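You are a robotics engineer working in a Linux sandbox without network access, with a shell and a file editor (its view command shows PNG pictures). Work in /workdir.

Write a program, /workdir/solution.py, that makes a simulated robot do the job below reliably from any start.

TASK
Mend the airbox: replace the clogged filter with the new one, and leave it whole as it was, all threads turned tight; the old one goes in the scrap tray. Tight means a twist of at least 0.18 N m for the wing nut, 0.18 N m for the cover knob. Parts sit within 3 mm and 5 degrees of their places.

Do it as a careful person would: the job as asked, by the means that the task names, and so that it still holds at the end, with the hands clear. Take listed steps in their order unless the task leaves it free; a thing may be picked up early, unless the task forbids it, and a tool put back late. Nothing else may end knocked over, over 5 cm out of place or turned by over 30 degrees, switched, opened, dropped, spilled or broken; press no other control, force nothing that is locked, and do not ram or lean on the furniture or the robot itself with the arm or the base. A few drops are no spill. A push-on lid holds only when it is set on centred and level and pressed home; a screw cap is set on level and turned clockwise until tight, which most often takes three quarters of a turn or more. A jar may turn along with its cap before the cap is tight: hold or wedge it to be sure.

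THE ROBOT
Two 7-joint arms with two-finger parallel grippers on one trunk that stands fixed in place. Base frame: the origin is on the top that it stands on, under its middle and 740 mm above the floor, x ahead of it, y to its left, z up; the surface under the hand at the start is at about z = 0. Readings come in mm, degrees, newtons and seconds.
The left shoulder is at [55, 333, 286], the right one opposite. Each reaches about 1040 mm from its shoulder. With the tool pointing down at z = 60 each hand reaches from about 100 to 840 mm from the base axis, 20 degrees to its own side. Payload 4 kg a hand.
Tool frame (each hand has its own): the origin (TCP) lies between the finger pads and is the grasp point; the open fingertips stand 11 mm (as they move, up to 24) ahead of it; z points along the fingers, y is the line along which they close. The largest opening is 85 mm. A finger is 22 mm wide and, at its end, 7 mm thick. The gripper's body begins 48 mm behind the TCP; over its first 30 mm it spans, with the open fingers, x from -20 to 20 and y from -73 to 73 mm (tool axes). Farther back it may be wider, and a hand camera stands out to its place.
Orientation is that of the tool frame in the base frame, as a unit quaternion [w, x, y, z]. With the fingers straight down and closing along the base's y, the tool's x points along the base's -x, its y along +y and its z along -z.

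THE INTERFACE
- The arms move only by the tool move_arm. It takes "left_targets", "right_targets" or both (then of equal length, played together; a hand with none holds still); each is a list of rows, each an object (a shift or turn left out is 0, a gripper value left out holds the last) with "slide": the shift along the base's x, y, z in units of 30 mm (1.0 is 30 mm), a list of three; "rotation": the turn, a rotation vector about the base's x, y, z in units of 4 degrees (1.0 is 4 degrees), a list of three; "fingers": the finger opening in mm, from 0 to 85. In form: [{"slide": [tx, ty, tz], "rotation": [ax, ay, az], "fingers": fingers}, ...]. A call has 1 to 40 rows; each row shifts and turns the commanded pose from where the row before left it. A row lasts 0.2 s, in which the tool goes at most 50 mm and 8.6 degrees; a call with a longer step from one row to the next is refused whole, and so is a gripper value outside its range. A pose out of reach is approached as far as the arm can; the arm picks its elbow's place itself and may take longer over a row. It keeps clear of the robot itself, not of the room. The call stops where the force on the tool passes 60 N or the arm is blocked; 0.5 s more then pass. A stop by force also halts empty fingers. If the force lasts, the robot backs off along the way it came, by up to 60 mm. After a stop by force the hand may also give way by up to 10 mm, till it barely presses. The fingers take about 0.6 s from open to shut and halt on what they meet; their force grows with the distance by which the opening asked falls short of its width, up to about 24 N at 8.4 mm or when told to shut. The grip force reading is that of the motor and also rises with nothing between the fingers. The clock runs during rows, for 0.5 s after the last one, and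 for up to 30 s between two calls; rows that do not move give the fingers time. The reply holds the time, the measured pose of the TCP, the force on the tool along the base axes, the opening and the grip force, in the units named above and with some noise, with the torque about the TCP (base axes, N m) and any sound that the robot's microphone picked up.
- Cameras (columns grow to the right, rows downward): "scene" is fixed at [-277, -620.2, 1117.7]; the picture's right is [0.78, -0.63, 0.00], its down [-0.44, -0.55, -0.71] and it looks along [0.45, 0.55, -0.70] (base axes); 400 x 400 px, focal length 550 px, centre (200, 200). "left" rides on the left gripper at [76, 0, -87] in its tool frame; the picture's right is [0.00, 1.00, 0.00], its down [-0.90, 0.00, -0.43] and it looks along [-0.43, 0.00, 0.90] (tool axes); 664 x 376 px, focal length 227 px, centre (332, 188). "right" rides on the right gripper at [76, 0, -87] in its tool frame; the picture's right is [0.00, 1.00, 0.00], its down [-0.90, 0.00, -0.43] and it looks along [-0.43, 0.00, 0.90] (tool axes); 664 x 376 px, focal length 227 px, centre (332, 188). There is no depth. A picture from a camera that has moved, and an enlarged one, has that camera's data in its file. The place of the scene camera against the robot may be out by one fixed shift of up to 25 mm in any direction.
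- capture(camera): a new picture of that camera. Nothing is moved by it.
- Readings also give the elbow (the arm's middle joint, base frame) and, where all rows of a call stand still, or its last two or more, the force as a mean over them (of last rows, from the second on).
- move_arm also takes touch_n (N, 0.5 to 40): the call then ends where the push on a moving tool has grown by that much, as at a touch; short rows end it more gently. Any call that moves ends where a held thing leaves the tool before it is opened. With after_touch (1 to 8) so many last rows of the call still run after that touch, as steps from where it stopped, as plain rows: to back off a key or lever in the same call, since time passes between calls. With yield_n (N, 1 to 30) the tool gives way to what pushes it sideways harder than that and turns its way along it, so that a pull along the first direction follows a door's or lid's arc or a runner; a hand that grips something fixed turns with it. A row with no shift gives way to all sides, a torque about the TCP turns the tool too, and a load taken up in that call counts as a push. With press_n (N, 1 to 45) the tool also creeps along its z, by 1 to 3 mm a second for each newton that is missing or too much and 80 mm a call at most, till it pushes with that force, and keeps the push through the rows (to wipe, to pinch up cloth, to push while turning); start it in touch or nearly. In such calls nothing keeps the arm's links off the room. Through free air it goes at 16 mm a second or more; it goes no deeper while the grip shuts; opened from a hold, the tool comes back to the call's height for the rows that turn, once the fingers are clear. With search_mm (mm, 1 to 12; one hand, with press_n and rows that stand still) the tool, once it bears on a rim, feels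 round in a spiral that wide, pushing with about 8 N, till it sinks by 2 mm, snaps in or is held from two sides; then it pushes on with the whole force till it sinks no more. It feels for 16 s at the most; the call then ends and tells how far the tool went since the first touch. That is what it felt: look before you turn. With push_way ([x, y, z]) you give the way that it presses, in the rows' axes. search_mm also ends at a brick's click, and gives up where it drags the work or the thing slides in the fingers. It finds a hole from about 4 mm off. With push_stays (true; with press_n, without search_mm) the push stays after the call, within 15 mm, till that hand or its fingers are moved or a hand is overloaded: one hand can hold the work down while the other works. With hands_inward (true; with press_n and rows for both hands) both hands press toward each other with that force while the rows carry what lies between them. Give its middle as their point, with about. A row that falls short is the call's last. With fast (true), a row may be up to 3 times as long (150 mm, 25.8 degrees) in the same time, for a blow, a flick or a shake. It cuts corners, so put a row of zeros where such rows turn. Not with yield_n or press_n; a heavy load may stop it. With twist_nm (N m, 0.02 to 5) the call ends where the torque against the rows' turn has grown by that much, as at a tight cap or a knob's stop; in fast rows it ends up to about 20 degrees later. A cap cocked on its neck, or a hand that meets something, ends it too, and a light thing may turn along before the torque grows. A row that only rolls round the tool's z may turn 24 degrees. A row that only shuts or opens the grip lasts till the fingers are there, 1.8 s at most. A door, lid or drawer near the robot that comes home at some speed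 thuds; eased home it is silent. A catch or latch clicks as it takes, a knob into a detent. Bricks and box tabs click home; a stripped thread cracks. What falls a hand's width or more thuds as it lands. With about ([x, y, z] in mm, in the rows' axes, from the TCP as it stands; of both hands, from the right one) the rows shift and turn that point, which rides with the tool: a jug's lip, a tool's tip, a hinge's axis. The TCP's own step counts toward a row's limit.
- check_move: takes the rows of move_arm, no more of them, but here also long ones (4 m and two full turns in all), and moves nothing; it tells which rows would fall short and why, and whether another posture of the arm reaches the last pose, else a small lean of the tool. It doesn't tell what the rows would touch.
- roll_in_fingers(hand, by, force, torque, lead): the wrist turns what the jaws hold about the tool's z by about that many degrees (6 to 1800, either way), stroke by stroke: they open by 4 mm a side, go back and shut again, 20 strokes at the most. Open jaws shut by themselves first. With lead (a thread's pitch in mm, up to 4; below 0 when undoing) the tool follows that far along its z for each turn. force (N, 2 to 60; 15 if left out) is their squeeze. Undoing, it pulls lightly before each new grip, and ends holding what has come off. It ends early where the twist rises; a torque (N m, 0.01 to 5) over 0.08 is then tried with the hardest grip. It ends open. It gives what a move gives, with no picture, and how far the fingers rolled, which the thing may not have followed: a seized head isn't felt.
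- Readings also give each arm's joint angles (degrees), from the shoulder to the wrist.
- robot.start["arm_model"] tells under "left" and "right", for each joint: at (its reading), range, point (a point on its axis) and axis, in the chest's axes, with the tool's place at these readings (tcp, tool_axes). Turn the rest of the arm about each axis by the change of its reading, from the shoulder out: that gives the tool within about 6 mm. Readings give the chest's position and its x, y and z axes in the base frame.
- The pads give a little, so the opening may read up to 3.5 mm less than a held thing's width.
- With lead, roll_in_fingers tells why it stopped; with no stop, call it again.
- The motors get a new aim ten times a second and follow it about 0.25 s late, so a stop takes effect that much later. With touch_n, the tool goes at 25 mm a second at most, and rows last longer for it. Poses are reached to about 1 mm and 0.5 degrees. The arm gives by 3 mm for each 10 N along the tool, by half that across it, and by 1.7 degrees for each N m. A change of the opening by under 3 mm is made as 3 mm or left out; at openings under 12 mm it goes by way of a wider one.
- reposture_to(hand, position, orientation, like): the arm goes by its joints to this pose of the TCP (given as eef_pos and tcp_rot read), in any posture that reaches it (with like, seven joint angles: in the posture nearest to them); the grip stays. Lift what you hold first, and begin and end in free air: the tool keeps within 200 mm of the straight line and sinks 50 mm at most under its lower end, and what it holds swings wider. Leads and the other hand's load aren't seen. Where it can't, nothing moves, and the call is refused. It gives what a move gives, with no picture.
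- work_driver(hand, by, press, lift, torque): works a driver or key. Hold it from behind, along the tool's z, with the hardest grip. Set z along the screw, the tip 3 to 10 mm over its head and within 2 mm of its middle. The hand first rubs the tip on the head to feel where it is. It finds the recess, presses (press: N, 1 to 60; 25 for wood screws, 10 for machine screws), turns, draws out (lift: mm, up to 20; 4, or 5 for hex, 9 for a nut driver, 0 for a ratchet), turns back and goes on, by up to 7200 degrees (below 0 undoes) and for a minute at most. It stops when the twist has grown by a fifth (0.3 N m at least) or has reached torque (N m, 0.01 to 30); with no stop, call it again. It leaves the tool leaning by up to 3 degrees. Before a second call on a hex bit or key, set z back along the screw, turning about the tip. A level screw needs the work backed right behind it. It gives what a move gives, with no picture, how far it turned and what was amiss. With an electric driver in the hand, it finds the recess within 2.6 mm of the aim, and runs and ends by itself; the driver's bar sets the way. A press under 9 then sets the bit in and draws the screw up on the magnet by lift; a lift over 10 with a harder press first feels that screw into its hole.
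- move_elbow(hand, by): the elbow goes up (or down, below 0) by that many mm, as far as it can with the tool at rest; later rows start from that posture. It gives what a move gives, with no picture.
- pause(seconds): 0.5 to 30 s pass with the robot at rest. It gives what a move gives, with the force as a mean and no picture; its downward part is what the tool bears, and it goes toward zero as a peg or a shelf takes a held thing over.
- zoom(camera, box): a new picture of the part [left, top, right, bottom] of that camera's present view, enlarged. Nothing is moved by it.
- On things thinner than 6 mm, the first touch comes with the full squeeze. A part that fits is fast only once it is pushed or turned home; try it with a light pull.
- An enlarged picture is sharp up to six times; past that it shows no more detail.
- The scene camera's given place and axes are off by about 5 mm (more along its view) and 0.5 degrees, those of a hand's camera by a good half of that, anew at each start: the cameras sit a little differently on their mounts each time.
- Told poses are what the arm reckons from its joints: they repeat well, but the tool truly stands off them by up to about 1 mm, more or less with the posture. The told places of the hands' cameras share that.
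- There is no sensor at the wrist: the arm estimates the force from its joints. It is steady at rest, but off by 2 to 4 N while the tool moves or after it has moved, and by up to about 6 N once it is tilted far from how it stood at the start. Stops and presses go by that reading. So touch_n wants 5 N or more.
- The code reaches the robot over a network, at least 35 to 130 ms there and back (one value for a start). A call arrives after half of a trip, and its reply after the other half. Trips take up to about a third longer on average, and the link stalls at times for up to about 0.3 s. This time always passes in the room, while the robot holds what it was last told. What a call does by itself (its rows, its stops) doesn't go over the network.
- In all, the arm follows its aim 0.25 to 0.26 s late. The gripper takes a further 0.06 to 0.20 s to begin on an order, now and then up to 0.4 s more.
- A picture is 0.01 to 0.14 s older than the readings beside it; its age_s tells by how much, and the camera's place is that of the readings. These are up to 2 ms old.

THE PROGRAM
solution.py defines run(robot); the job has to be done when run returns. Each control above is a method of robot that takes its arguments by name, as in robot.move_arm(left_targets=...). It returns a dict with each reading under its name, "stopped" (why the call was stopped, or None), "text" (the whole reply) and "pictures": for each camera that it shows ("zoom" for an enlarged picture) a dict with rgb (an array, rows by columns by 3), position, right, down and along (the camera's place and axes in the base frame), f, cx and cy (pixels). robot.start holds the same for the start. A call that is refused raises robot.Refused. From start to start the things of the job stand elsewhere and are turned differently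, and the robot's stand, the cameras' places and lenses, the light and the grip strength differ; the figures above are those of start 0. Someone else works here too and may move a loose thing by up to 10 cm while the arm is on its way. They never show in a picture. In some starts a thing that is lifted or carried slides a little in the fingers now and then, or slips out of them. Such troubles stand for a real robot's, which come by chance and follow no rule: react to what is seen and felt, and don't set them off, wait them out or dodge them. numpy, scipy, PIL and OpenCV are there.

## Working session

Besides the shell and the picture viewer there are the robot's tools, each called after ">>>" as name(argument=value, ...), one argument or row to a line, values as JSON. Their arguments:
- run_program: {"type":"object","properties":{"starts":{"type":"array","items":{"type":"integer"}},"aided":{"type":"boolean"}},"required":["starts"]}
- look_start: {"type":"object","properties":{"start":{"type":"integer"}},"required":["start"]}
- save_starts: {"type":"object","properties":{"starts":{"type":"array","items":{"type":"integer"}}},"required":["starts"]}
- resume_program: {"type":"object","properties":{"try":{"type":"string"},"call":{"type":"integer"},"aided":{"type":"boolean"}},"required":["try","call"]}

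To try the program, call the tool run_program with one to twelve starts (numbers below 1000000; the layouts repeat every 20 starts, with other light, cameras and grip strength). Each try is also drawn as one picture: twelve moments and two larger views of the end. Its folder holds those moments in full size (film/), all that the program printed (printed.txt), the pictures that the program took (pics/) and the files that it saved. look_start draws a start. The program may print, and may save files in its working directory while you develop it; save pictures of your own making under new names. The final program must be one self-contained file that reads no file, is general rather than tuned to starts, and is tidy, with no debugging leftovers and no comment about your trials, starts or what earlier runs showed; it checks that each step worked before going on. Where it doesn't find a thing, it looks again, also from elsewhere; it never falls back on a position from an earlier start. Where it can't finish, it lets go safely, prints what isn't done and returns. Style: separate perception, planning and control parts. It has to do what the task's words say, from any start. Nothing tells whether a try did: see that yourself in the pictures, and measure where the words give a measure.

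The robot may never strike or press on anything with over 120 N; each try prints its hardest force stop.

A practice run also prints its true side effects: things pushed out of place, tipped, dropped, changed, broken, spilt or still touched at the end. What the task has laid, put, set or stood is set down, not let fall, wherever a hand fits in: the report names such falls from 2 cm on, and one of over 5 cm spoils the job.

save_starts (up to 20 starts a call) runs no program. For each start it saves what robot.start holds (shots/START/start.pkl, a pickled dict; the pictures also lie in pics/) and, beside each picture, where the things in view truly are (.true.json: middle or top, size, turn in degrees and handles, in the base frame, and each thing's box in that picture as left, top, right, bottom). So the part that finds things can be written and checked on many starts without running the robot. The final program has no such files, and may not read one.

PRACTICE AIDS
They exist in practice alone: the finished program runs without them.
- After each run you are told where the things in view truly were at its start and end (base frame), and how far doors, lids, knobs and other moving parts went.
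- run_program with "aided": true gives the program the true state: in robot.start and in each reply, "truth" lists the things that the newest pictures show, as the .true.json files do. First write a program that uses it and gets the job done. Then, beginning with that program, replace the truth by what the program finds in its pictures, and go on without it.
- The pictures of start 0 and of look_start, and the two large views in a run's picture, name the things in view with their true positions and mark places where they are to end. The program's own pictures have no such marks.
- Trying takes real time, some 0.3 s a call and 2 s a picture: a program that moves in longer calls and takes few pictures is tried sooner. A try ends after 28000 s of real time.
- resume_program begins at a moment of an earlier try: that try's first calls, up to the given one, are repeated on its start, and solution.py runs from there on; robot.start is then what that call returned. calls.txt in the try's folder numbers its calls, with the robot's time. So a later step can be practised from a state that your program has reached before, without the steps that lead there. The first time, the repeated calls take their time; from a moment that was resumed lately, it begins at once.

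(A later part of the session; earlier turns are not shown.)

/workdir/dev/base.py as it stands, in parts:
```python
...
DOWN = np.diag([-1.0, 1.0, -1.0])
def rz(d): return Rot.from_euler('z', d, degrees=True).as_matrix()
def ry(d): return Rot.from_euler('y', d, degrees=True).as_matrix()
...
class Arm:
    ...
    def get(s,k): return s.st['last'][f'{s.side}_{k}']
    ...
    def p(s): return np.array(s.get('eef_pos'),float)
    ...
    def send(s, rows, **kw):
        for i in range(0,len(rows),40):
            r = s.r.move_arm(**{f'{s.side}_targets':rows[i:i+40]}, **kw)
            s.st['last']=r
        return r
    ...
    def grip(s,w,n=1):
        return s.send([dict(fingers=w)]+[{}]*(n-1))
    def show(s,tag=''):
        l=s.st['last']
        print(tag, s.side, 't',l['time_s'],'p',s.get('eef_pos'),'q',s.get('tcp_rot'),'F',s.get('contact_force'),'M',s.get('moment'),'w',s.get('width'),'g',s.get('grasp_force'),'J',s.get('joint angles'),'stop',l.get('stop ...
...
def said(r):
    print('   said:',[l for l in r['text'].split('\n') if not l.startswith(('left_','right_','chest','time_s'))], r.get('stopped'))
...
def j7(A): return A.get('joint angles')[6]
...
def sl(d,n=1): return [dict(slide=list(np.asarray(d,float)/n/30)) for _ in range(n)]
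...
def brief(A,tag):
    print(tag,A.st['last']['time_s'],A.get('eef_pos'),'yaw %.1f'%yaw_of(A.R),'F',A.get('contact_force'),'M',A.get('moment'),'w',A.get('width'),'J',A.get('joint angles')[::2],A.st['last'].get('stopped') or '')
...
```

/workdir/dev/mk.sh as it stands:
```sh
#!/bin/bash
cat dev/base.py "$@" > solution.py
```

View /workdir/dev/v.png

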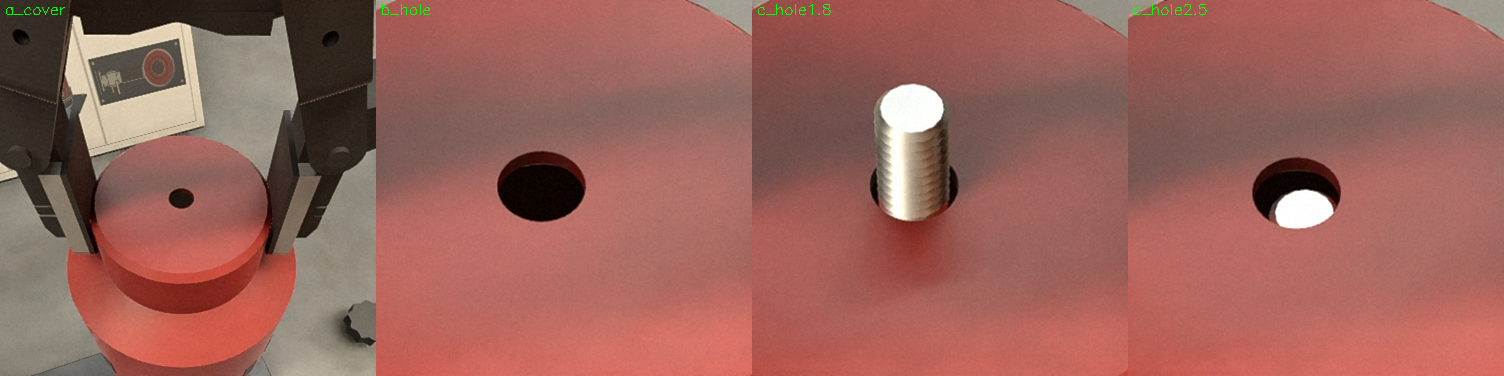

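```bash
cd /workdir; cat >> dev/base.py <<'E'
import json
SH={'left':np.array([60,330,286.]),'right':np.array([60,-330,286.])}
def wrap(a): return (a+180)%360-180
def orient(yaw,lean=0): return rz(yaw)@ry(lean)@DOWN
def yl(R):
    yaw=np.degrees(np.arctan2(-R[0,1],R[1,1])); z=rz(-yaw)@R[:,2]
    return yaw,np.degrees(np.arctan2(-z[0],-z[2]))
def azim(side,p,R):
    w=np.asarray(p)-309.5*R[:,2]-SH[side]; return np.degrees(np.arctan2(w[1],w[0])),np.linalg.norm(w)
def fly(A,p,yaw,lean=0,step=45,**kw):
    y0,l0=yl(A.R); a0,_=azim(A.side,A.p,A.R); a1,_=azim(A.side,p,orient(yaw,lean))
    j=j7(A)*(1 if A.side=='right' else -1)
    r0=j+wrap(y0-a0-180-j); r1=wrap(yaw-a1-180)
    if abs(r1)>150 and abs(r1-r0)>180: r1-=360*np.sign(r1)
    dy=r1-r0+wrap(a1-a0); p=np.asarray(p,float)
    n=int(max(1,np.ceil(np.linalg.norm(p-A.p)/step),np.ceil((abs(dy)+abs(lean-l0))/8)))
    rows=[];Rp=A.R
    for i in range(1,n+1):
        R=orient(y0+dy*i/n,l0+(lean-l0)*i/n)
        rows.append(dict(slide=list((p-A.p)/n/30),rotation=list(Rot.from_matrix(R@Rp.T).as_rotvec(degrees=True)/4))); Rp=R
    if 'fingers' in kw: rows[0]['fingers']=kw.pop('fingers')
    return A.send(rows,**kw)
def dump(A,pic,name,tru=None):
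    cv2.imwrite(name+'.png',np.ascontiguousarray(pic['rgb'][...,::-1]))
    d={k:v for k,v in pic.items() if k!='rgb'}; d.update(p=A.p,R=A.R,side=A.side,w=A.get('width'),truth=tru,J=A.get('joint angles'))
    pickle.dump(d,open(name+'.pkl','wb'))
def shot(A,name):
    r=A.r.capture(camera=A.side); dump(A,r['pictures'][A.side],name,r.get('truth')); return {t['name']:t for t in r.get('truth',[])}
def zshot(A,P,mm,name):
    c=A.p+A.R@[76,0,-87]; d=A.R.T@(np.asarray(P)-c); dep=d@[-.43,0,.903]
    u=332+227*d[1]/dep; v=188+227*(d@[-.903,0,-.43])/dep; h=227*mm/dep
    r=A.r.zoom(camera=A.side,box=[int(max(0,u-h)),int(max(0,v-h)),int(min(664,u+h)),int(min(376,v+h))])
    dump(A,r['pictures']['zoom'],name,r.get('truth')); return {t['name']:t for t in r.get('truth',[])}
E
cat > dev/e11.py <<'E'
def run(robot):
    st={'last':robot.start}
    L,A=Arm(robot,'left',st),Arm(robot,'right',st)
    T={t['name']:t for t in robot.start['truth']}
    fly(L,[L.p[0],L.p[1],420],0); fly(A,[A.p[0],A.p[1],420],0)
    fly(A,[300,-260,420],0,10); L.show() 
    fly(L,[330,400,420],0,10); L.show(); A.show()
    T.update(shot(L,'sv_l')); T.update(shot(A,'sv_r'))
    fly(A,[300,0,420],0,10); T.update(shot(A,'sv_m'))
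    box=np.array(T['airbox cover']['centre']); box[2]=0
    az,_=azim('right',box,DOWN)
    fly(A,box+[0,0,330],az-60)
    for i,(r,z) in enumerate([(120,200),(30,200),(-60,200),(-150,200)]):
        fly(A,box+[0,0,z],az-180+r); A.show()
        zshot(A,box+[0,0,130],50,f'cal{i}')
    fly(A,box+[0,0,400],az-180); fly(A,[300,-260,420],az-180)
    f=np.array(T['new filter']['centre']); print('filter',f)
    az,d=azim('left',f+[0,0,29],DOWN)
    if d>300: yaw,lean=az-90,0
    else: yaw,lean=az+180,-30
    fly(L,f+[0,0,300],yaw,lean); L.show()
    for k in range(6):
        R=orient(yaw,lean)
        fly(L,f+[0,0,110],yaw,lean,fingers=85); 
        t=zshot(L,f+[0,0,15],70,f'f{k}').get('new filter'); print('seen',t)
        if t is None or t['tilt']>20: shot(L,'lost'); break
        if np.linalg.norm(np.array(t['centre'])-f)>4: print('MOVED'); f=np.array(t['centre']); fly(L,f+[0,0,110],yaw,lean)
        fly(L,f+[0,0,25],yaw,lean); L.grip(0); brief(L,'grip')
        r=L.send(sl([0,0,150],6)+sl([0,60,0],3)+sl([0,-60,0],3)+sl([0,0,-110],4)); brief(L,'carried'); 
        if r['stopped'] or 'sound' in r['text']: said(r); robot.pause(seconds=2)
        t=zshot(L,L.p-[0,0,15],50,f'h{k}').get('new filter'); print('held',t and (np.round(np.array(t['centre'])-L.p,1),t['tilt']))
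        if L.get('width')<30: shot(L,f'drop{k}'); L.grip(85); f=np.array(t['centre']) if t else f; continue
        L.send(sl([0,0,-50],10),touch_n=6); brief(L,'down'); L.grip(85)
    fly(L,L.p+[0,0,150],yaw,lean)
E
dev/mk.sh dev/e11.py
```

```text
(no output)
```

>>> run_program(
  starts=[1,2,3,4,5,6,7,8,9,10,11,12],
  aided=true,
)

```text
start 1: the program ran to its end; ended at 102 s after 69 calls; force stops 0; side effects: none; picture: runs/012_start1/film.png
truly, at the start (base frame, mm): new filter middle [165.0, 319.0, 25.0], turned -180.0 degrees; airbox cover middle [150.0, 50.0, 80.0], turned -90.0 degrees; cover knob middle [150.0, 50.0, 136.0], turned -90.0 degrees; scrap tray top [270.0, -330.0, 4.0], turned -90.0 degrees; leaflet middle [476.0, 17.0, 133.0], turned -107.0 degrees; spray can middle [590.0, 550.0, 98.0], turned -100.0 degrees
truly, at the end (base frame, mm): new filter middle [165.0, 318.0, 25.0], turned -179.0 degrees; airbox cover middle [150.0, 50.0, 80.0], turned -90.0 degrees; cover knob middle [150.0, 50.0, 136.0], turned -90.0 degrees; scrap tray top [270.0, -330.0, 4.0], turned -90.0 degrees; scrap tray middle [270.0, -330.0, 15.0], turned -90.0 degrees; ball bearing middle [190.0, -190.0, 7.0], turned -85.0 degrees; leaflet middle [476.0, 17.0, 133.0], turned -107.0 degrees
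2, 89.3] yaw 174.0 F [1.8, -1.5, 0.9] M [0.22, 0.21, -0.07] w 57.6 J [20.8, 19.4, -8.8, 12.8] 
held (array([ -0.1,  -0.2, -24.3]), 0)
down 66.2 [165.2, 318.2, 49.4] yaw 174.1 F [0.4, -0.9, 2.3] M [0.11, 0.16, -0.2] w 57.6 J [17.9, 16.0, -12.6, 16.1] stopped in row 10 (left hand): the force on the tool changed by as much as was asked; the commanded pose now lies on the row's line, as far along as the tool got
seen {'name': 'new filter', 'centre': [165.0, 318.0, 25.0], 'size': [58.0, 58.0, 50.0], 'yaw': -179.0, 'tilt': 0, 'foot_top_z': [0.0, 50.0]}
grip 71.1 [164.7, 318.5, 50.4] yaw 174.1 F [1.9, -1.8, 0.7] M [0.45, 0.46, -0.16] w 57.6 J [17.6, 15.7, -12.3, 15.6] 
carried 74.8 [164.8, 319.1, 90.5] yaw 174.1 F [-0.7, -2.8, 1.0] M [0.32, -0.03, -0.23] w 57.6 J [20.8, 19.6, -8.7, 12.9] 
held (array([  0.2,  -0.1, -25.5]), 0)
down 77.4 [165.2, 318.1, 50.2] yaw 174.2 F [1.1, -1.3, 1.6] M [0.31, 0.13, 0.07] w 57.6 J [18.0, 16.2, -12.7, 16.1] stopped in row 10 (left hand): the force on the tool changed by as much as was asked; the commanded pose now lies on the row's line, as far along as the tool got
seen {'name': 'new filter', 'centre': [165.0, 318.0, 25.0], 'size': [58.0, 58.0, 50.0], 'yaw': -179.0, 'tilt': 0, 'foot_top_z': [0.0, 50.0]}
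grip 82.3 [165.1, 319.5, 49.3] yaw 174.2 F [1.5, -2.2, 1.8] M [0.41, 0.13, -0.3] w 57.6 J [17.4, 15.8, -12.4, 16.0] 
carried 86.0 [165.0, 319.8, 88.6] yaw 174.2 F [1.4, -2.3, 0.4] M [0.4, 0.28, -0.18] w 57.6 J [20.5, 19.6, -8.8, 13.2] 
held (array([  0. ,   0.2, -23.6]), 0)
down 88.6 [165.0, 319.5, 49.0] yaw 174.2 F [1.4, -1.0, 2.8] M [0.29, 0.1, -0.07] w 57.6 J [17.7, 16.2, -12.7, 16.4] stopped in row 10 (left hand): the force on the tool changed by as much as was asked; the commanded pose now lies on the row's line, as far along as the tool got
seen {'name': 'new filter', 'centre': [166.0, 319.0, 25.0], 'size': [58.0, 58.0, 50.0], 'yaw': -179.0, 'tilt': 0, 'foot_top_z': [0.0, 50.0]}
grip 93.3 [164.5, 319.0, 50.4] yaw 173.7 F [1.5, -1.4, 1.1] M [0.3, 0.13, -0.07] w 57.6 J [17.8, 15.8, -12.2, 15.9] 
carried 97.1 [164.4, 318.9, 89.9] yaw 173.7 F [1.7, -1.7, 1.7] M [0.24, 0.25, -0.11] w 57.6 J [21.0, 19.5, -8.6, 13.0] 
held (array([  0.6,   0.1, -24.9]), 0)
down 99.7 [164.8, 318.4, 50.4] yaw 173.7 F [1.0, -1.4, 1.9] M [0.25, 0.09, -0.08] w 57.6 J [18.1, 16.1, -12.5, 16.1] stopped in row 10 (left hand): the force on the tool changed by as much as was asked; the commanded pose now lies on the row's line, as far along as the tool got

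start 2: the program ran to its end; ended at 107 s after 69 calls; force stops 0; side effects: none; picture: runs/012_start2/film.png
truly, at the start (base frame, mm): new filter middle [306.0, -39.0, 25.0], turned -51.0 degrees; airbox cover middle [200.0, -50.0, 80.0], turned -90.0 degrees; cover knob middle [200.0, -50.0, 136.0], turned -90.0 degrees; scrap tray top [320.0, -430.0, 4.0], turned -90.0 degrees; leaflet middle [545.0, 149.0, 133.0], turned -79.0 degrees; ball bearing middle [240.0, -290.0, 7.0], turned -85.0 degrees; scrap tray middle [320.0, -430.0, 15.0], turned -90.0 degrees
truly, at the end (base frame, mm): new filter middle [307.0, -39.0, 25.0], turned -49.0 degrees; airbox cover middle [200.0, -50.0, 80.0], turned -90.0 degrees; cover knob middle [200.0, -50.0, 136.0], turned -90.0 degrees; scrap tray top [320.0, -430.0, 4.0], turned -90.0 degrees; leaflet middle [545.0, 149.0, 133.0], turned -79.0 degrees; ball bearing middle [240.0, -290.0, 7.0], turned -85.0 degrees; scrap tray middle [320.0, -430.0, 15.0], turned -90.0 degrees
13, -0.11, 0.3] w 57.6 J [-82.5, -94.3, -66.8, -31.1] 
held (array([ -0.2,   0. , -25. ]), 0)
down 70.8 [306.5, -38.9, 49.2] yaw -146.3 F [0.5, -1.0, 0.9] M [0.08, 0.09, 0.19] w 57.6 J [-83.4, -97.7, -71.0, -29.2] stopped in row 10 (left hand): the force on the tool changed by as much as was asked; the commanded pose now lies on the row's line, as far along as the tool got
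seen {'name': 'new filter', 'centre': [306.0, -39.0, 25.0], 'size': [58.0, 58.0, 50.0], 'yaw': -49.0, 'tilt': 0, 'foot_top_z': [0.0, 50.0]}
grip 75.9 [305.5, -38.9, 49.6] yaw -146.3 F [-0.2, 0.7, -0.1] M [-0.27, -0.26, 0.11] w 57.6 J [-83.3, -98.1, -70.7, -29.4] 
carried 80.0 [305.7, -38.5, 89.3] yaw -146.2 F [0.5, -0.8, 1.2] M [0.16, 0.09, 0.26] w 57.6 J [-82.5, -94.4, -66.6, -31.1] 
held (array([  0.3,   0.5, -24.3]), 0)
down 82.5 [306.1, -38.6, 49.5] yaw -146.2 F [0.5, -0.5, 0.7] M [0.12, 0.18, 0.13] w 57.6 J [-83.4, -97.8, -70.9, -29.3] stopped in row 10 (left hand): the force on the tool changed by as much as was asked; the commanded pose now lies on the row's line, as far along as the tool got
seen {'name': 'new filter', 'centre': [306.0, -38.0, 25.0], 'size': [58.0, 58.0, 50.0], 'yaw': -49.0, 'tilt': 0, 'foot_top_z': [0.0, 50.0]}
grip 87.1 [306.2, -38.9, 49.1] yaw -146.3 F [0.0, -1.1, 0.0] M [0.1, 0.06, 0.01] w 57.6 J [-83.4, -98.3, -70.8, -29.3] 
carried 90.8 [306.5, -38.6, 88.5] yaw -146.3 F [1.6, 0.4, 0.6] M [-0.04, 0.31, 0.12] w 57.6 J [-82.5, -94.6, -66.7, -31.0] 
held (array([  0.5,   0.6, -23.5]), 0)
down 93.5 [307.1, -38.6, 49.2] yaw -146.3 F [0.4, -0.4, 0.9] M [-0.09, -0.1, 0.19] w 57.6 J [-83.5, -98.0, -71.0, -29.2] stopped in row 10 (left hand): the force on the tool changed by as much as was asked; the commanded pose now lies on the row's line, as far along as the tool got
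seen {'name': 'new filter', 'centre': [307.0, -39.0, 25.0], 'size': [58.0, 58.0, 50.0], 'yaw': -49.0, 'tilt': 0, 'foot_top_z': [0.0, 50.0]}
grip 98.5 [306.4, -38.8, 49.4] yaw -146.3 F [1.9, -1.2, 0.4] M [0.15, 0.11, 0.24] w 57.6 J [-83.4, -98.5, -70.6, -29.4] 
carried 102.2 [306.6, -39.0, 89.3] yaw -146.3 F [1.8, -0.5, 0.4] M [0.03, 0.37, 0.26] w 57.6 J [-82.6, -95.3, -66.1, -31.4] 
held (array([  0.4,   0. , -24.3]), 0)
down 104.9 [306.9, -39.5, 49.2] yaw -146.3 F [1.2, -0.2, 1.1] M [-0.05, 0.22, 0.13] w 57.6 J [-83.6, -98.8, -70.5, -29.5] stopped in row 10 (left hand): the force on the tool changed by as much as was asked; the commanded pose now lies on the row's line, as far along as the tool got

start 3: the program ran to its end; ended at 104 s after 69 calls; force stops 0; side effects: none; picture: runs/012_start3/film.png
truly, at the start (base frame, mm): new filter middle [320.0, 273.0, 25.0], turned 65.0 degrees; airbox cover middle [200.0, 100.0, 80.0], turned -90.0 degrees; cover knob middle [200.0, 100.0, 136.0], turned -90.0 degrees; scrap tray top [320.0, -280.0, 4.0], turned -90.0 degrees; leaflet middle [557.0, 80.0, 133.0], turned -94.0 degrees; ball bearing middle [240.0, -140.0, 7.0], turned -85.0 degrees
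truly, at the end (base frame, mm): new filter middle [320.0, 273.0, 25.0], turned 69.0 degrees; airbox cover middle [200.0, 100.0, 80.0], turned -90.0 degrees; cover knob middle [200.0, 100.0, 136.0], turned -90.0 degrees; scrap tray top [320.0, -280.0, 4.0], turned -90.0 degrees; leaflet middle [557.0, 80.0, 133.0], turned -94.0 degrees; scrap tray middle [320.0, -280.0, 15.0], turned -90.0 degrees; ball bearing middle [240.0, -140.0, 7.0], turned -85.0 degrees
6 F [0.7, 1.9, -4.7] M [-0.14, 0.36, 0.18] w 58.0 J [38.9, 39.8, -21.0, 26.1] 
held (array([ -0.3,  -0.2, -23.7]), 0)
down 67.5 [320.0, 272.9, 48.9] yaw 167.6 F [-2.8, 3.7, -1.0] M [-0.47, -0.23, 0.17] w 58.0 J [36.9, 36.8, -23.9, 27.7] stopped in row 10 (left hand): the force on the tool changed by as much as was asked; the commanded pose now lies on the row's line, as far along as the tool got
seen {'name': 'new filter', 'centre': [319.0, 273.0, 25.0], 'size': [58.0, 58.0, 50.0], 'yaw': 65.0, 'tilt': 0, 'foot_top_z': [0.0, 50.0]}
grip 72.6 [319.9, 272.7, 49.9] yaw 167.4 F [-0.6, 0.0, -1.6] M [-0.09, 0.02, -0.02] w 58.0 J [37.2, 37.1, -24.0, 27.9] 
carried 76.3 [320.3, 272.6, 89.3] yaw 167.4 F [-2.1, 1.5, -2.5] M [-0.11, -0.14, -0.02] w 58.0 J [38.9, 39.3, -20.5, 25.6] 
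held (array([ -0.3,   0.4, -39.3]), 1)
down 78.4 [319.9, 273.2, 64.7] yaw 167.5 F [-1.8, 0.6, -0.7] M [-0.13, -0.21, 0.01] w 58.0 J [37.5, 37.4, -22.2, 26.5] stopped in row 7 (left hand): the force on the tool changed by as much as was asked; the commanded pose now lies on the row's line, as far along as the tool got
seen {'name': 'new filter', 'centre': [320.0, 273.0, 25.0], 'size': [58.0, 58.0, 50.0], 'yaw': 66.0, 'tilt': 0, 'foot_top_z': [0.0, 50.0]}
grip 83.3 [319.7, 273.3, 49.7] yaw 167.8 F [0.5, 0.9, -2.6] M [-0.05, 0.23, -0.06] w 58.0 J [35.9, 35.8, -23.4, 27.2] 
carried 87.1 [320.0, 273.4, 89.8] yaw 168.0 F [-2.7, 0.0, -1.6] M [-0.06, -0.36, -0.03] w 58.0 J [38.1, 38.8, -20.4, 25.3] 
held (array([  0. ,  -0.4, -24.8]), 0)
down 89.8 [320.2, 273.4, 49.6] yaw 168.0 F [-2.2, 3.0, -1.8] M [-0.36, -0.13, 0.3] w 58.0 J [36.0, 35.8, -23.3, 26.8] stopped in row 10 (left hand): the force on the tool changed by as much as was asked; the commanded pose now lies on the row's line, as far along as the tool got
seen {'name': 'new filter', 'centre': [321.0, 273.0, 25.0], 'size': [58.0, 58.0, 50.0], 'yaw': 66.0, 'tilt': 0, 'foot_top_z': [0.0, 50.0]}
grip 95.0 [320.3, 272.1, 49.8] yaw 167.3 F [0.4, -0.1, -1.9] M [0.09, 0.12, 0.0] w 57.7 J [35.8, 35.0, -22.8, 26.4] 
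carried 99.0 [320.4, 272.9, 89.0] yaw 167.6 F [-0.8, 1.0, -3.0] M [-0.21, 0.0, 0.06] w 57.7 J [37.5, 37.4, -19.6, 24.4] 
held (array([ -1.4,   0.1, -30. ]), 2)
down 101.4 [320.5, 272.4, 56.1] yaw 167.6 F [-1.6, 0.9, -1.9] M [-0.18, -0.01, -0.04] w 57.7 J [36.5, 35.9, -22.4, 26.2] stopped in row 9 (left hand): the force on the tool changed by as much as was asked; the commanded pose now lies on the row's line, as far along as the tool got

start 4: the program ran to its end; ended at 110 s after 69 calls; force stops 0; side effects: none; picture: runs/012_start4/film.png
truly, at the start (base frame, mm): new filter middle [331.0, 351.0, 25.0], turned -113.0 degrees; airbox cover middle [200.0, 150.0, 80.0], turned -90.0 degrees; cover knob middle [200.0, 150.0, 136.0], turned -90.0 degrees; scrap tray top [320.0, -230.0, 4.0], turned -90.0 degrees; leaflet middle [577.0, 367.0, 133.0], turned -86.0 degrees; ball bearing middle [240.0, -90.0, 7.0], turned -85.0 degrees; spray can middle [640.0, 650.0, 98.0], turned -100.0 degrees; scrap tray middle [320.0, -230.0, 15.0], turned -90.0 degrees
truly, at the end (base frame, mm): new filter middle [332.0, 351.0, 25.0], turned -112.0 degrees; airbox cover middle [200.0, 150.0, 80.0], turned -90.0 degrees; cover knob middle [200.0, 150.0, 136.0], turned -90.0 degrees; scrap tray top [320.0, -230.0, 4.0], turned -90.0 degrees; leaflet middle [577.0, 367.0, 133.0], turned -86.0 degrees; scrap tray middle [320.0, -230.0, 15.0], turned -90.0 degrees; spray can middle [640.0, 650.0, 98.0], turned -100.0 degrees
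.3] M [-0.26, -0.09, 0.28] w 57.8 J [17.4, 32.5, -17.0, 20.8] 
held (array([ -0.9,  -0.4, -25.2]), 0)
down 71.2 [332.1, 351.3, 49.9] yaw -175.4 F [0.0, 0.7, 0.4] M [-0.1, -0.12, 0.18] w 57.8 J [15.8, 30.1, -19.4, 22.1] stopped in row 10 (left hand): the force on the tool changed by as much as was asked; the commanded pose now lies on the row's line, as far along as the tool got
seen {'name': 'new filter', 'centre': [331.0, 351.0, 25.0], 'size': [58.0, 58.0, 50.0], 'yaw': -112.0, 'tilt': 0, 'foot_top_z': [0.0, 50.0]}
grip 76.5 [330.5, 350.7, 49.6] yaw -175.5 F [-0.8, 1.6, -0.1] M [-0.36, -0.24, 0.2] w 57.8 J [15.7, 29.9, -19.4, 22.1] 
carried 80.4 [330.6, 350.6, 89.5] yaw -175.5 F [-0.6, 0.7, -0.7] M [-0.09, -0.22, 0.17] w 57.8 J [16.6, 31.2, -16.4, 20.1] 
held (array([  0.4,  -0.6, -24.5]), 0)
down 83.1 [331.4, 350.4, 49.7] yaw -175.5 F [-1.8, 1.1, -0.8] M [-0.34, -0.1, 0.47] w 57.8 J [15.7, 30.0, -19.5, 22.1] stopped in row 10 (left hand): the force on the tool changed by as much as was asked; the commanded pose now lies on the row's line, as far along as the tool got
seen {'name': 'new filter', 'centre': [332.0, 350.0, 25.0], 'size': [58.0, 58.0, 50.0], 'yaw': -112.0, 'tilt': 0, 'foot_top_z': [0.0, 50.0]}
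grip 88.4 [331.1, 350.6, 49.3] yaw -176.0 F [-0.1, 0.6, -1.8] M [-0.01, 0.26, 0.31] w 57.8 J [15.7, 29.8, -19.2, 22.2] 
carried 92.2 [331.4, 350.6, 89.0] yaw -175.9 F [-1.4, 1.1, -1.7] M [-0.06, 0.01, 0.24] w 57.8 J [16.7, 31.2, -16.3, 20.3] 
held (array([  0.6,  -0.6, -24. ]), 0)
down 95.0 [330.4, 350.9, 49.3] yaw -175.8 F [-0.6, 1.5, -0.6] M [-0.32, -0.12, 0.26] w 57.8 J [15.9, 30.1, -19.4, 22.5] stopped in row 10 (left hand): the force on the tool changed by as much as was asked; the commanded pose now lies on the row's line, as far along as the tool got
seen {'name': 'new filter', 'centre': [331.0, 351.0, 25.0], 'size': [58.0, 58.0, 50.0], 'yaw': -112.0, 'tilt': 0, 'foot_top_z': [0.0, 50.0]}
grip 100.3 [330.7, 351.1, 49.5] yaw -175.5 F [-1.1, 0.6, -0.8] M [-0.24, -0.04, 0.24] w 57.8 J [15.6, 30.0, -19.4, 22.2] 
carried 104.1 [330.7, 351.1, 89.1] yaw -175.4 F [-1.2, 0.4, -1.3] M [-0.21, -0.15, 0.22] w 57.8 J [17.0, 31.7, -16.5, 20.1] 
held (array([  0.3,  -0.1, -24.1]), 0)
down 106.9 [330.1, 351.7, 49.8] yaw -175.3 F [-0.4, 0.9, 0.1] M [-0.25, -0.03, 0.44] w 57.8 J [15.4, 29.4, -18.8, 21.4] stopped in row 10 (left hand): the force on the tool changed by as much as was asked; the commanded pose now lies on the row's line, as far along as the tool got

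start 5: the program ran to its end; ended at 103 s after 70 calls; force stops 0; side effects: none; picture: runs/012_start5/film.png
truly, at the start (base frame, mm): new filter middle [243.0, 462.0, 25.0], turned 7.0 degrees; airbox cover middle [250.0, 150.0, 80.0], turned -90.0 degrees; cover knob middle [250.0, 150.0, 136.0], turned -90.0 degrees; scrap tray top [370.0, -230.0, 4.0], turned -90.0 degrees; leaflet middle [516.0, 349.0, 133.0], turned -100.0 degrees; ball bearing middle [290.0, -90.0, 7.0], turned -85.0 degrees; scrap tray middle [370.0, -230.0, 15.0], turned -90.0 degrees
truly, at the end (base frame, mm): new filter middle [244.0, 467.0, 25.0], turned 12.0 degrees; airbox cover middle [250.0, 150.0, 80.0], turned -90.0 degrees; cover knob middle [250.0, 150.0, 136.0], turned -90.0 degrees; scrap tray top [370.0, -230.0, 4.0], turned -90.0 degrees; leaflet middle [516.0, 349.0, 133.0], turned -100.0 degrees; scrap tray middle [370.0, -230.0, 15.0], turned -90.0 degrees; ball bearing middle [290.0, -90.0, 7.0], turned -85.0 degrees
 -144.0 F [1.7, 0.9, -1.1] M [-0.07, 0.25, 0.07] w 57.6 J [-12.5, 34.0, -16.8, 22.4] 
held (array([ -0.2,  -0.6, -24.6]), 0)
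down 66.6 [243.3, 466.5, 49.5] yaw -144.0 F [1.2, 0.6, 0.6] M [-0.04, 0.16, 0.13] w 57.6 J [-14.7, 31.1, -20.0, 24.5] stopped in row 10 (left hand): the force on the tool changed by as much as was asked; the commanded pose now lies on the row's line, as far along as the tool got
seen {'name': 'new filter', 'centre': [244.0, 467.0, 25.0], 'size': [58.0, 58.0, 50.0], 'yaw': 12.0, 'tilt': 0, 'foot_top_z': [0.0, 50.0]}
grip 71.4 [243.6, 466.8, 49.0] yaw -144.0 F [1.7, 2.7, 0.0] M [-0.27, 0.1, 0.18] w 57.6 J [-14.6, 31.2, -20.0, 24.5] 
carried 75.1 [243.0, 466.6, 88.8] yaw -143.9 F [1.4, 1.8, 0.6] M [0.01, 0.13, 0.13] w 57.6 J [-13.4, 32.7, -16.2, 21.6] 
held (array([  1. ,   0.4, -23.8]), 0)
down 77.8 [243.5, 466.6, 49.1] yaw -144.0 F [0.1, 0.9, 1.4] M [0.11, 0.03, 0.23] w 57.6 J [-14.7, 31.0, -19.9, 24.4] stopped in row 10 (left hand): the force on the tool changed by as much as was asked; the commanded pose now lies on the row's line, as far along as the tool got
seen {'name': 'new filter', 'centre': [244.0, 467.0, 25.0], 'size': [58.0, 58.0, 50.0], 'yaw': 12.0, 'tilt': 0, 'foot_top_z': [0.0, 50.0]}
grip 83.0 [243.2, 467.5, 50.0] yaw -143.9 F [2.8, 1.0, 0.8] M [-0.02, 0.39, -0.05] w 57.6 J [-14.7, 31.1, -19.7, 24.3] 
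carried 86.7 [244.2, 467.4, 89.3] yaw -143.8 F [2.6, 2.0, 0.4] M [-0.02, 0.34, -0.02] w 57.6 J [-13.3, 32.7, -16.1, 21.4] 
held (array([ -0.2,  -0.4, -25.3]), 0)
down 89.4 [244.0, 467.2, 49.8] yaw -143.9 F [2.3, 1.2, 0.6] M [-0.04, 0.39, 0.04] w 57.6 J [-14.7, 31.0, -19.7, 24.2] stopped in row 10 (left hand): the force on the tool changed by as much as was asked; the commanded pose now lies on the row's line, as far along as the tool got
seen {'name': 'new filter', 'centre': [244.0, 467.0, 25.0], 'size': [58.0, 58.0, 50.0], 'yaw': 12.0, 'tilt': 0, 'foot_top_z': [0.0, 50.0]}
grip 94.3 [244.2, 467.0, 49.6] yaw -144.1 F [1.4, 0.0, 0.4] M [-0.03, 0.14, 0.06] w 57.6 J [-15.4, 29.9, -19.1, 23.5] 
carried 98.1 [244.2, 466.9, 89.2] yaw -144.1 F [1.9, 0.7, 0.6] M [0.06, 0.0, -0.05] w 57.6 J [-13.2, 32.9, -16.2, 21.8] 
held (array([ -0.2,   0.1, -24.2]), 0)
down 100.8 [244.6, 467.3, 49.7] yaw -144.1 F [2.2, 0.8, 2.7] M [0.2, 0.11, -0.15] w 57.6 J [-15.2, 30.2, -19.3, 23.7] stopped in row 10 (left hand): the force on the tool changed by as much as was asked; the commanded pose now lies on the row's line, as far along as the tool got

start 6: the program ran to its end; ended at 106 s after 70 calls; force stops 0; side effects: none; picture: runs/012_start6/film.png
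truly, at the start (base frame, mm): new filter middle [362.0, 444.0, 25.0], turned 11.0 degrees; airbox cover middle [283.0, 212.0, 80.0], turned -135.0 degrees; cover knob middle [283.0, 212.0, 136.0], turned -135.0 degrees; scrap tray top [99.0, -141.0, 4.0], turned -135.0 degrees; leaflet middle [592.0, 156.0, 133.0], turned -147.0 degrees
truly, at the end (base frame, mm): new filter middle [360.0, 440.0, 25.0], turned 13.0 degrees; airbox cover middle [283.0, 212.0, 80.0], turned -135.0 degrees; cover knob middle [283.0, 212.0, 136.0], turned -135.0 degrees; scrap tray top [99.0, -141.0, 4.0], turned -135.0 degrees; oil bottle middle [240.0, -424.0, 102.0], turned -125.0 degrees; leaflet middle [592.0, 156.0, 133.0], turned -147.0 degrees
-69.6 F [0.7, 0.1, 0.6] M [-0.02, 0.05, 0.02] w 57.6 J [-5.0, 20.2, -16.4, -72.5] 
held (array([ -0.5,  -0.5, -25.6]), 0)
down 67.7 [360.5, 441.2, 55.3] yaw -69.6 F [1.6, 1.2, 0.4] M [-0.16, 0.32, 0.01] w 57.6 J [-8.5, 16.3, -20.6, -68.6] stopped in row 9 (left hand): the force on the tool changed by as much as was asked; the commanded pose now lies on the row's line, as far along as the tool got
seen {'name': 'new filter', 'centre': [360.0, 441.0, 25.0], 'size': [58.0, 58.0, 50.0], 'yaw': 13.0, 'tilt': 0, 'foot_top_z': [0.0, 50.0]}
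grip 73.0 [360.1, 440.7, 49.4] yaw -69.6 F [2.1, -0.5, -1.1] M [0.01, 0.34, 0.06] w 57.6 J [-7.4, 17.2, -21.7, -67.8] 
carried 76.8 [360.2, 441.0, 88.8] yaw -69.6 F [0.8, 1.2, 0.0] M [-0.18, 0.23, 0.01] w 57.6 J [-2.8, 23.0, -17.9, -71.0] 
held (array([ -0.2,   1. , -23.8]), 0)
down 79.6 [361.0, 440.8, 49.4] yaw -69.6 F [1.1, 1.1, 1.5] M [-0.16, 0.24, 0.03] w 57.6 J [-6.8, 18.0, -23.0, -66.6] stopped in row 10 (left hand): the force on the tool changed by as much as was asked; the commanded pose now lies on the row's line, as far along as the tool got
seen {'name': 'new filter', 'centre': [360.0, 441.0, 25.0], 'size': [58.0, 58.0, 50.0], 'yaw': 13.0, 'tilt': 0, 'foot_top_z': [0.0, 50.0]}
grip 84.9 [360.1, 440.6, 50.1] yaw -69.5 F [1.8, -0.3, 1.5] M [0.02, 0.27, -0.11] w 57.6 J [-5.7, 19.5, -24.0, -65.6] 
carried 88.7 [360.3, 441.0, 89.4] yaw -69.4 F [1.1, -0.1, -0.5] M [0.09, 0.21, 0.03] w 57.6 J [-0.9, 25.4, -19.4, -69.5] 
held (array([ -0.3,   0. , -24.4]), 0)
down 91.5 [360.6, 440.6, 50.1] yaw -69.5 F [-0.3, -0.1, 0.7] M [0.01, -0.01, -0.03] w 57.6 J [-5.2, 20.1, -25.0, -64.7] stopped in row 10 (left hand): the force on the tool changed by as much as was asked; the commanded pose now lies on the row's line, as far along as the tool got
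seen {'name': 'new filter', 'centre': [360.0, 441.0, 25.0], 'size': [58.0, 58.0, 50.0], 'yaw': 13.0, 'tilt': 0, 'foot_top_z': [0.0, 50.0]}
grip 96.8 [359.9, 441.0, 49.7] yaw -69.0 F [-0.3, 1.9, 1.0] M [-0.21, 0.03, -0.09] w 57.6 J [-4.9, 20.7, -26.7, -63.2] 
carried 100.6 [360.0, 440.9, 89.3] yaw -69.0 F [2.0, 0.8, -0.5] M [-0.13, 0.28, 0.05] w 57.6 J [0.4, 27.4, -21.5, -67.6] 
held (array([  0. ,  -0.9, -24.3]), 0)
down 103.3 [360.3, 440.8, 49.7] yaw -69.0 F [2.2, -0.5, -0.7] M [0.16, 0.33, -0.03] w 57.6 J [-4.4, 21.5, -27.6, -62.2] stopped in row 10 (left hand): the force on the tool changed by as much as was asked; the commanded pose now lies on the row's line, as far along as the tool got

start 7: the program ran to its end; ended at 107 s after 69 calls; force stops 0; side effects: none; picture: runs/012_start7/film.png
truly, at the start (base frame, mm): new filter middle [258.0, 256.0, 25.0], turned 24.0 degrees; airbox cover middle [200.0, -50.0, 80.0], turned -90.0 degrees; cover knob middle [200.0, -50.0, 136.0], turned -90.0 degrees; scrap tray top [320.0, -430.0, 4.0], turned -90.0 degrees; leaflet middle [544.0, 134.0, 133.0], turned -78.0 degrees; ball bearing middle [240.0, -290.0, 7.0], turned -85.0 degrees
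truly, at the end (base frame, mm): new filter middle [258.0, 256.0, 25.0], turned 24.0 degrees; airbox cover middle [200.0, -50.0, 80.0], turned -90.0 degrees; cover knob middle [200.0, -50.0, 136.0], turned -90.0 degrees; scrap tray top [320.0, -430.0, 4.0], turned -90.0 degrees; leaflet middle [544.0, 134.0, 133.0], turned -78.0 degrees; ball bearing middle [240.0, -290.0, 7.0], turned -85.0 degrees; spray can middle [640.0, 450.0, 98.0], turned -100.0 degrees; scrap tray middle [320.0, -430.0, 15.0], turned -90.0 degrees
[-0.21, 0.26, -0.03] w 58.1 J [-135.8, -141.8, -17.6, 27.5] 
held (array([ -0.8,   0. , -24.2]), 0)
down 69.6 [257.9, 255.1, 49.5] yaw 159.2 F [1.7, 1.3, 1.6] M [-0.17, 0.37, 0.02] w 58.1 J [-137.3, -143.6, -22.0, 30.9] stopped in row 10 (left hand): the force on the tool changed by as much as was asked; the commanded pose now lies on the row's line, as far along as the tool got
seen {'name': 'new filter', 'centre': [257.0, 255.0, 25.0], 'size': [58.0, 58.0, 50.0], 'yaw': 24.0, 'tilt': 0, 'foot_top_z': [0.0, 50.0]}
grip 74.6 [258.3, 256.1, 50.2] yaw 159.2 F [1.2, 0.4, 1.2] M [-0.13, 0.19, -0.04] w 58.1 J [-137.5, -143.4, -22.1, 31.3] 
carried 78.4 [257.9, 256.0, 89.4] yaw 159.2 F [1.4, 0.0, -0.5] M [-0.01, 0.27, 0.0] w 58.1 J [-135.2, -140.3, -18.3, 28.8] 
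held (array([ -0.9,   0. , -25.4]), 0)
down 81.1 [258.0, 256.1, 50.3] yaw 159.2 F [1.5, 0.3, 1.3] M [0.0, 0.27, -0.18] w 58.1 J [-137.3, -143.2, -22.2, 31.4] stopped in row 10 (left hand): the force on the tool changed by as much as was asked; the commanded pose now lies on the row's line, as far along as the tool got
seen {'name': 'new filter', 'centre': [257.0, 256.0, 25.0], 'size': [58.0, 58.0, 50.0], 'yaw': 24.0, 'tilt': 0, 'foot_top_z': [0.0, 50.0]}
grip 86.1 [257.5, 256.5, 49.6] yaw 159.2 F [1.1, 0.0, 0.1] M [0.0, 0.26, -0.16] w 58.1 J [-137.0, -142.7, -22.6, 31.9] 
carried 90.0 [257.4, 257.0, 89.0] yaw 159.2 F [0.8, -0.3, -0.4] M [0.02, 0.16, -0.2] w 58.1 J [-134.8, -139.6, -18.6, 29.3] 
held (array([ -0.4,  -1. , -24. ]), 0)
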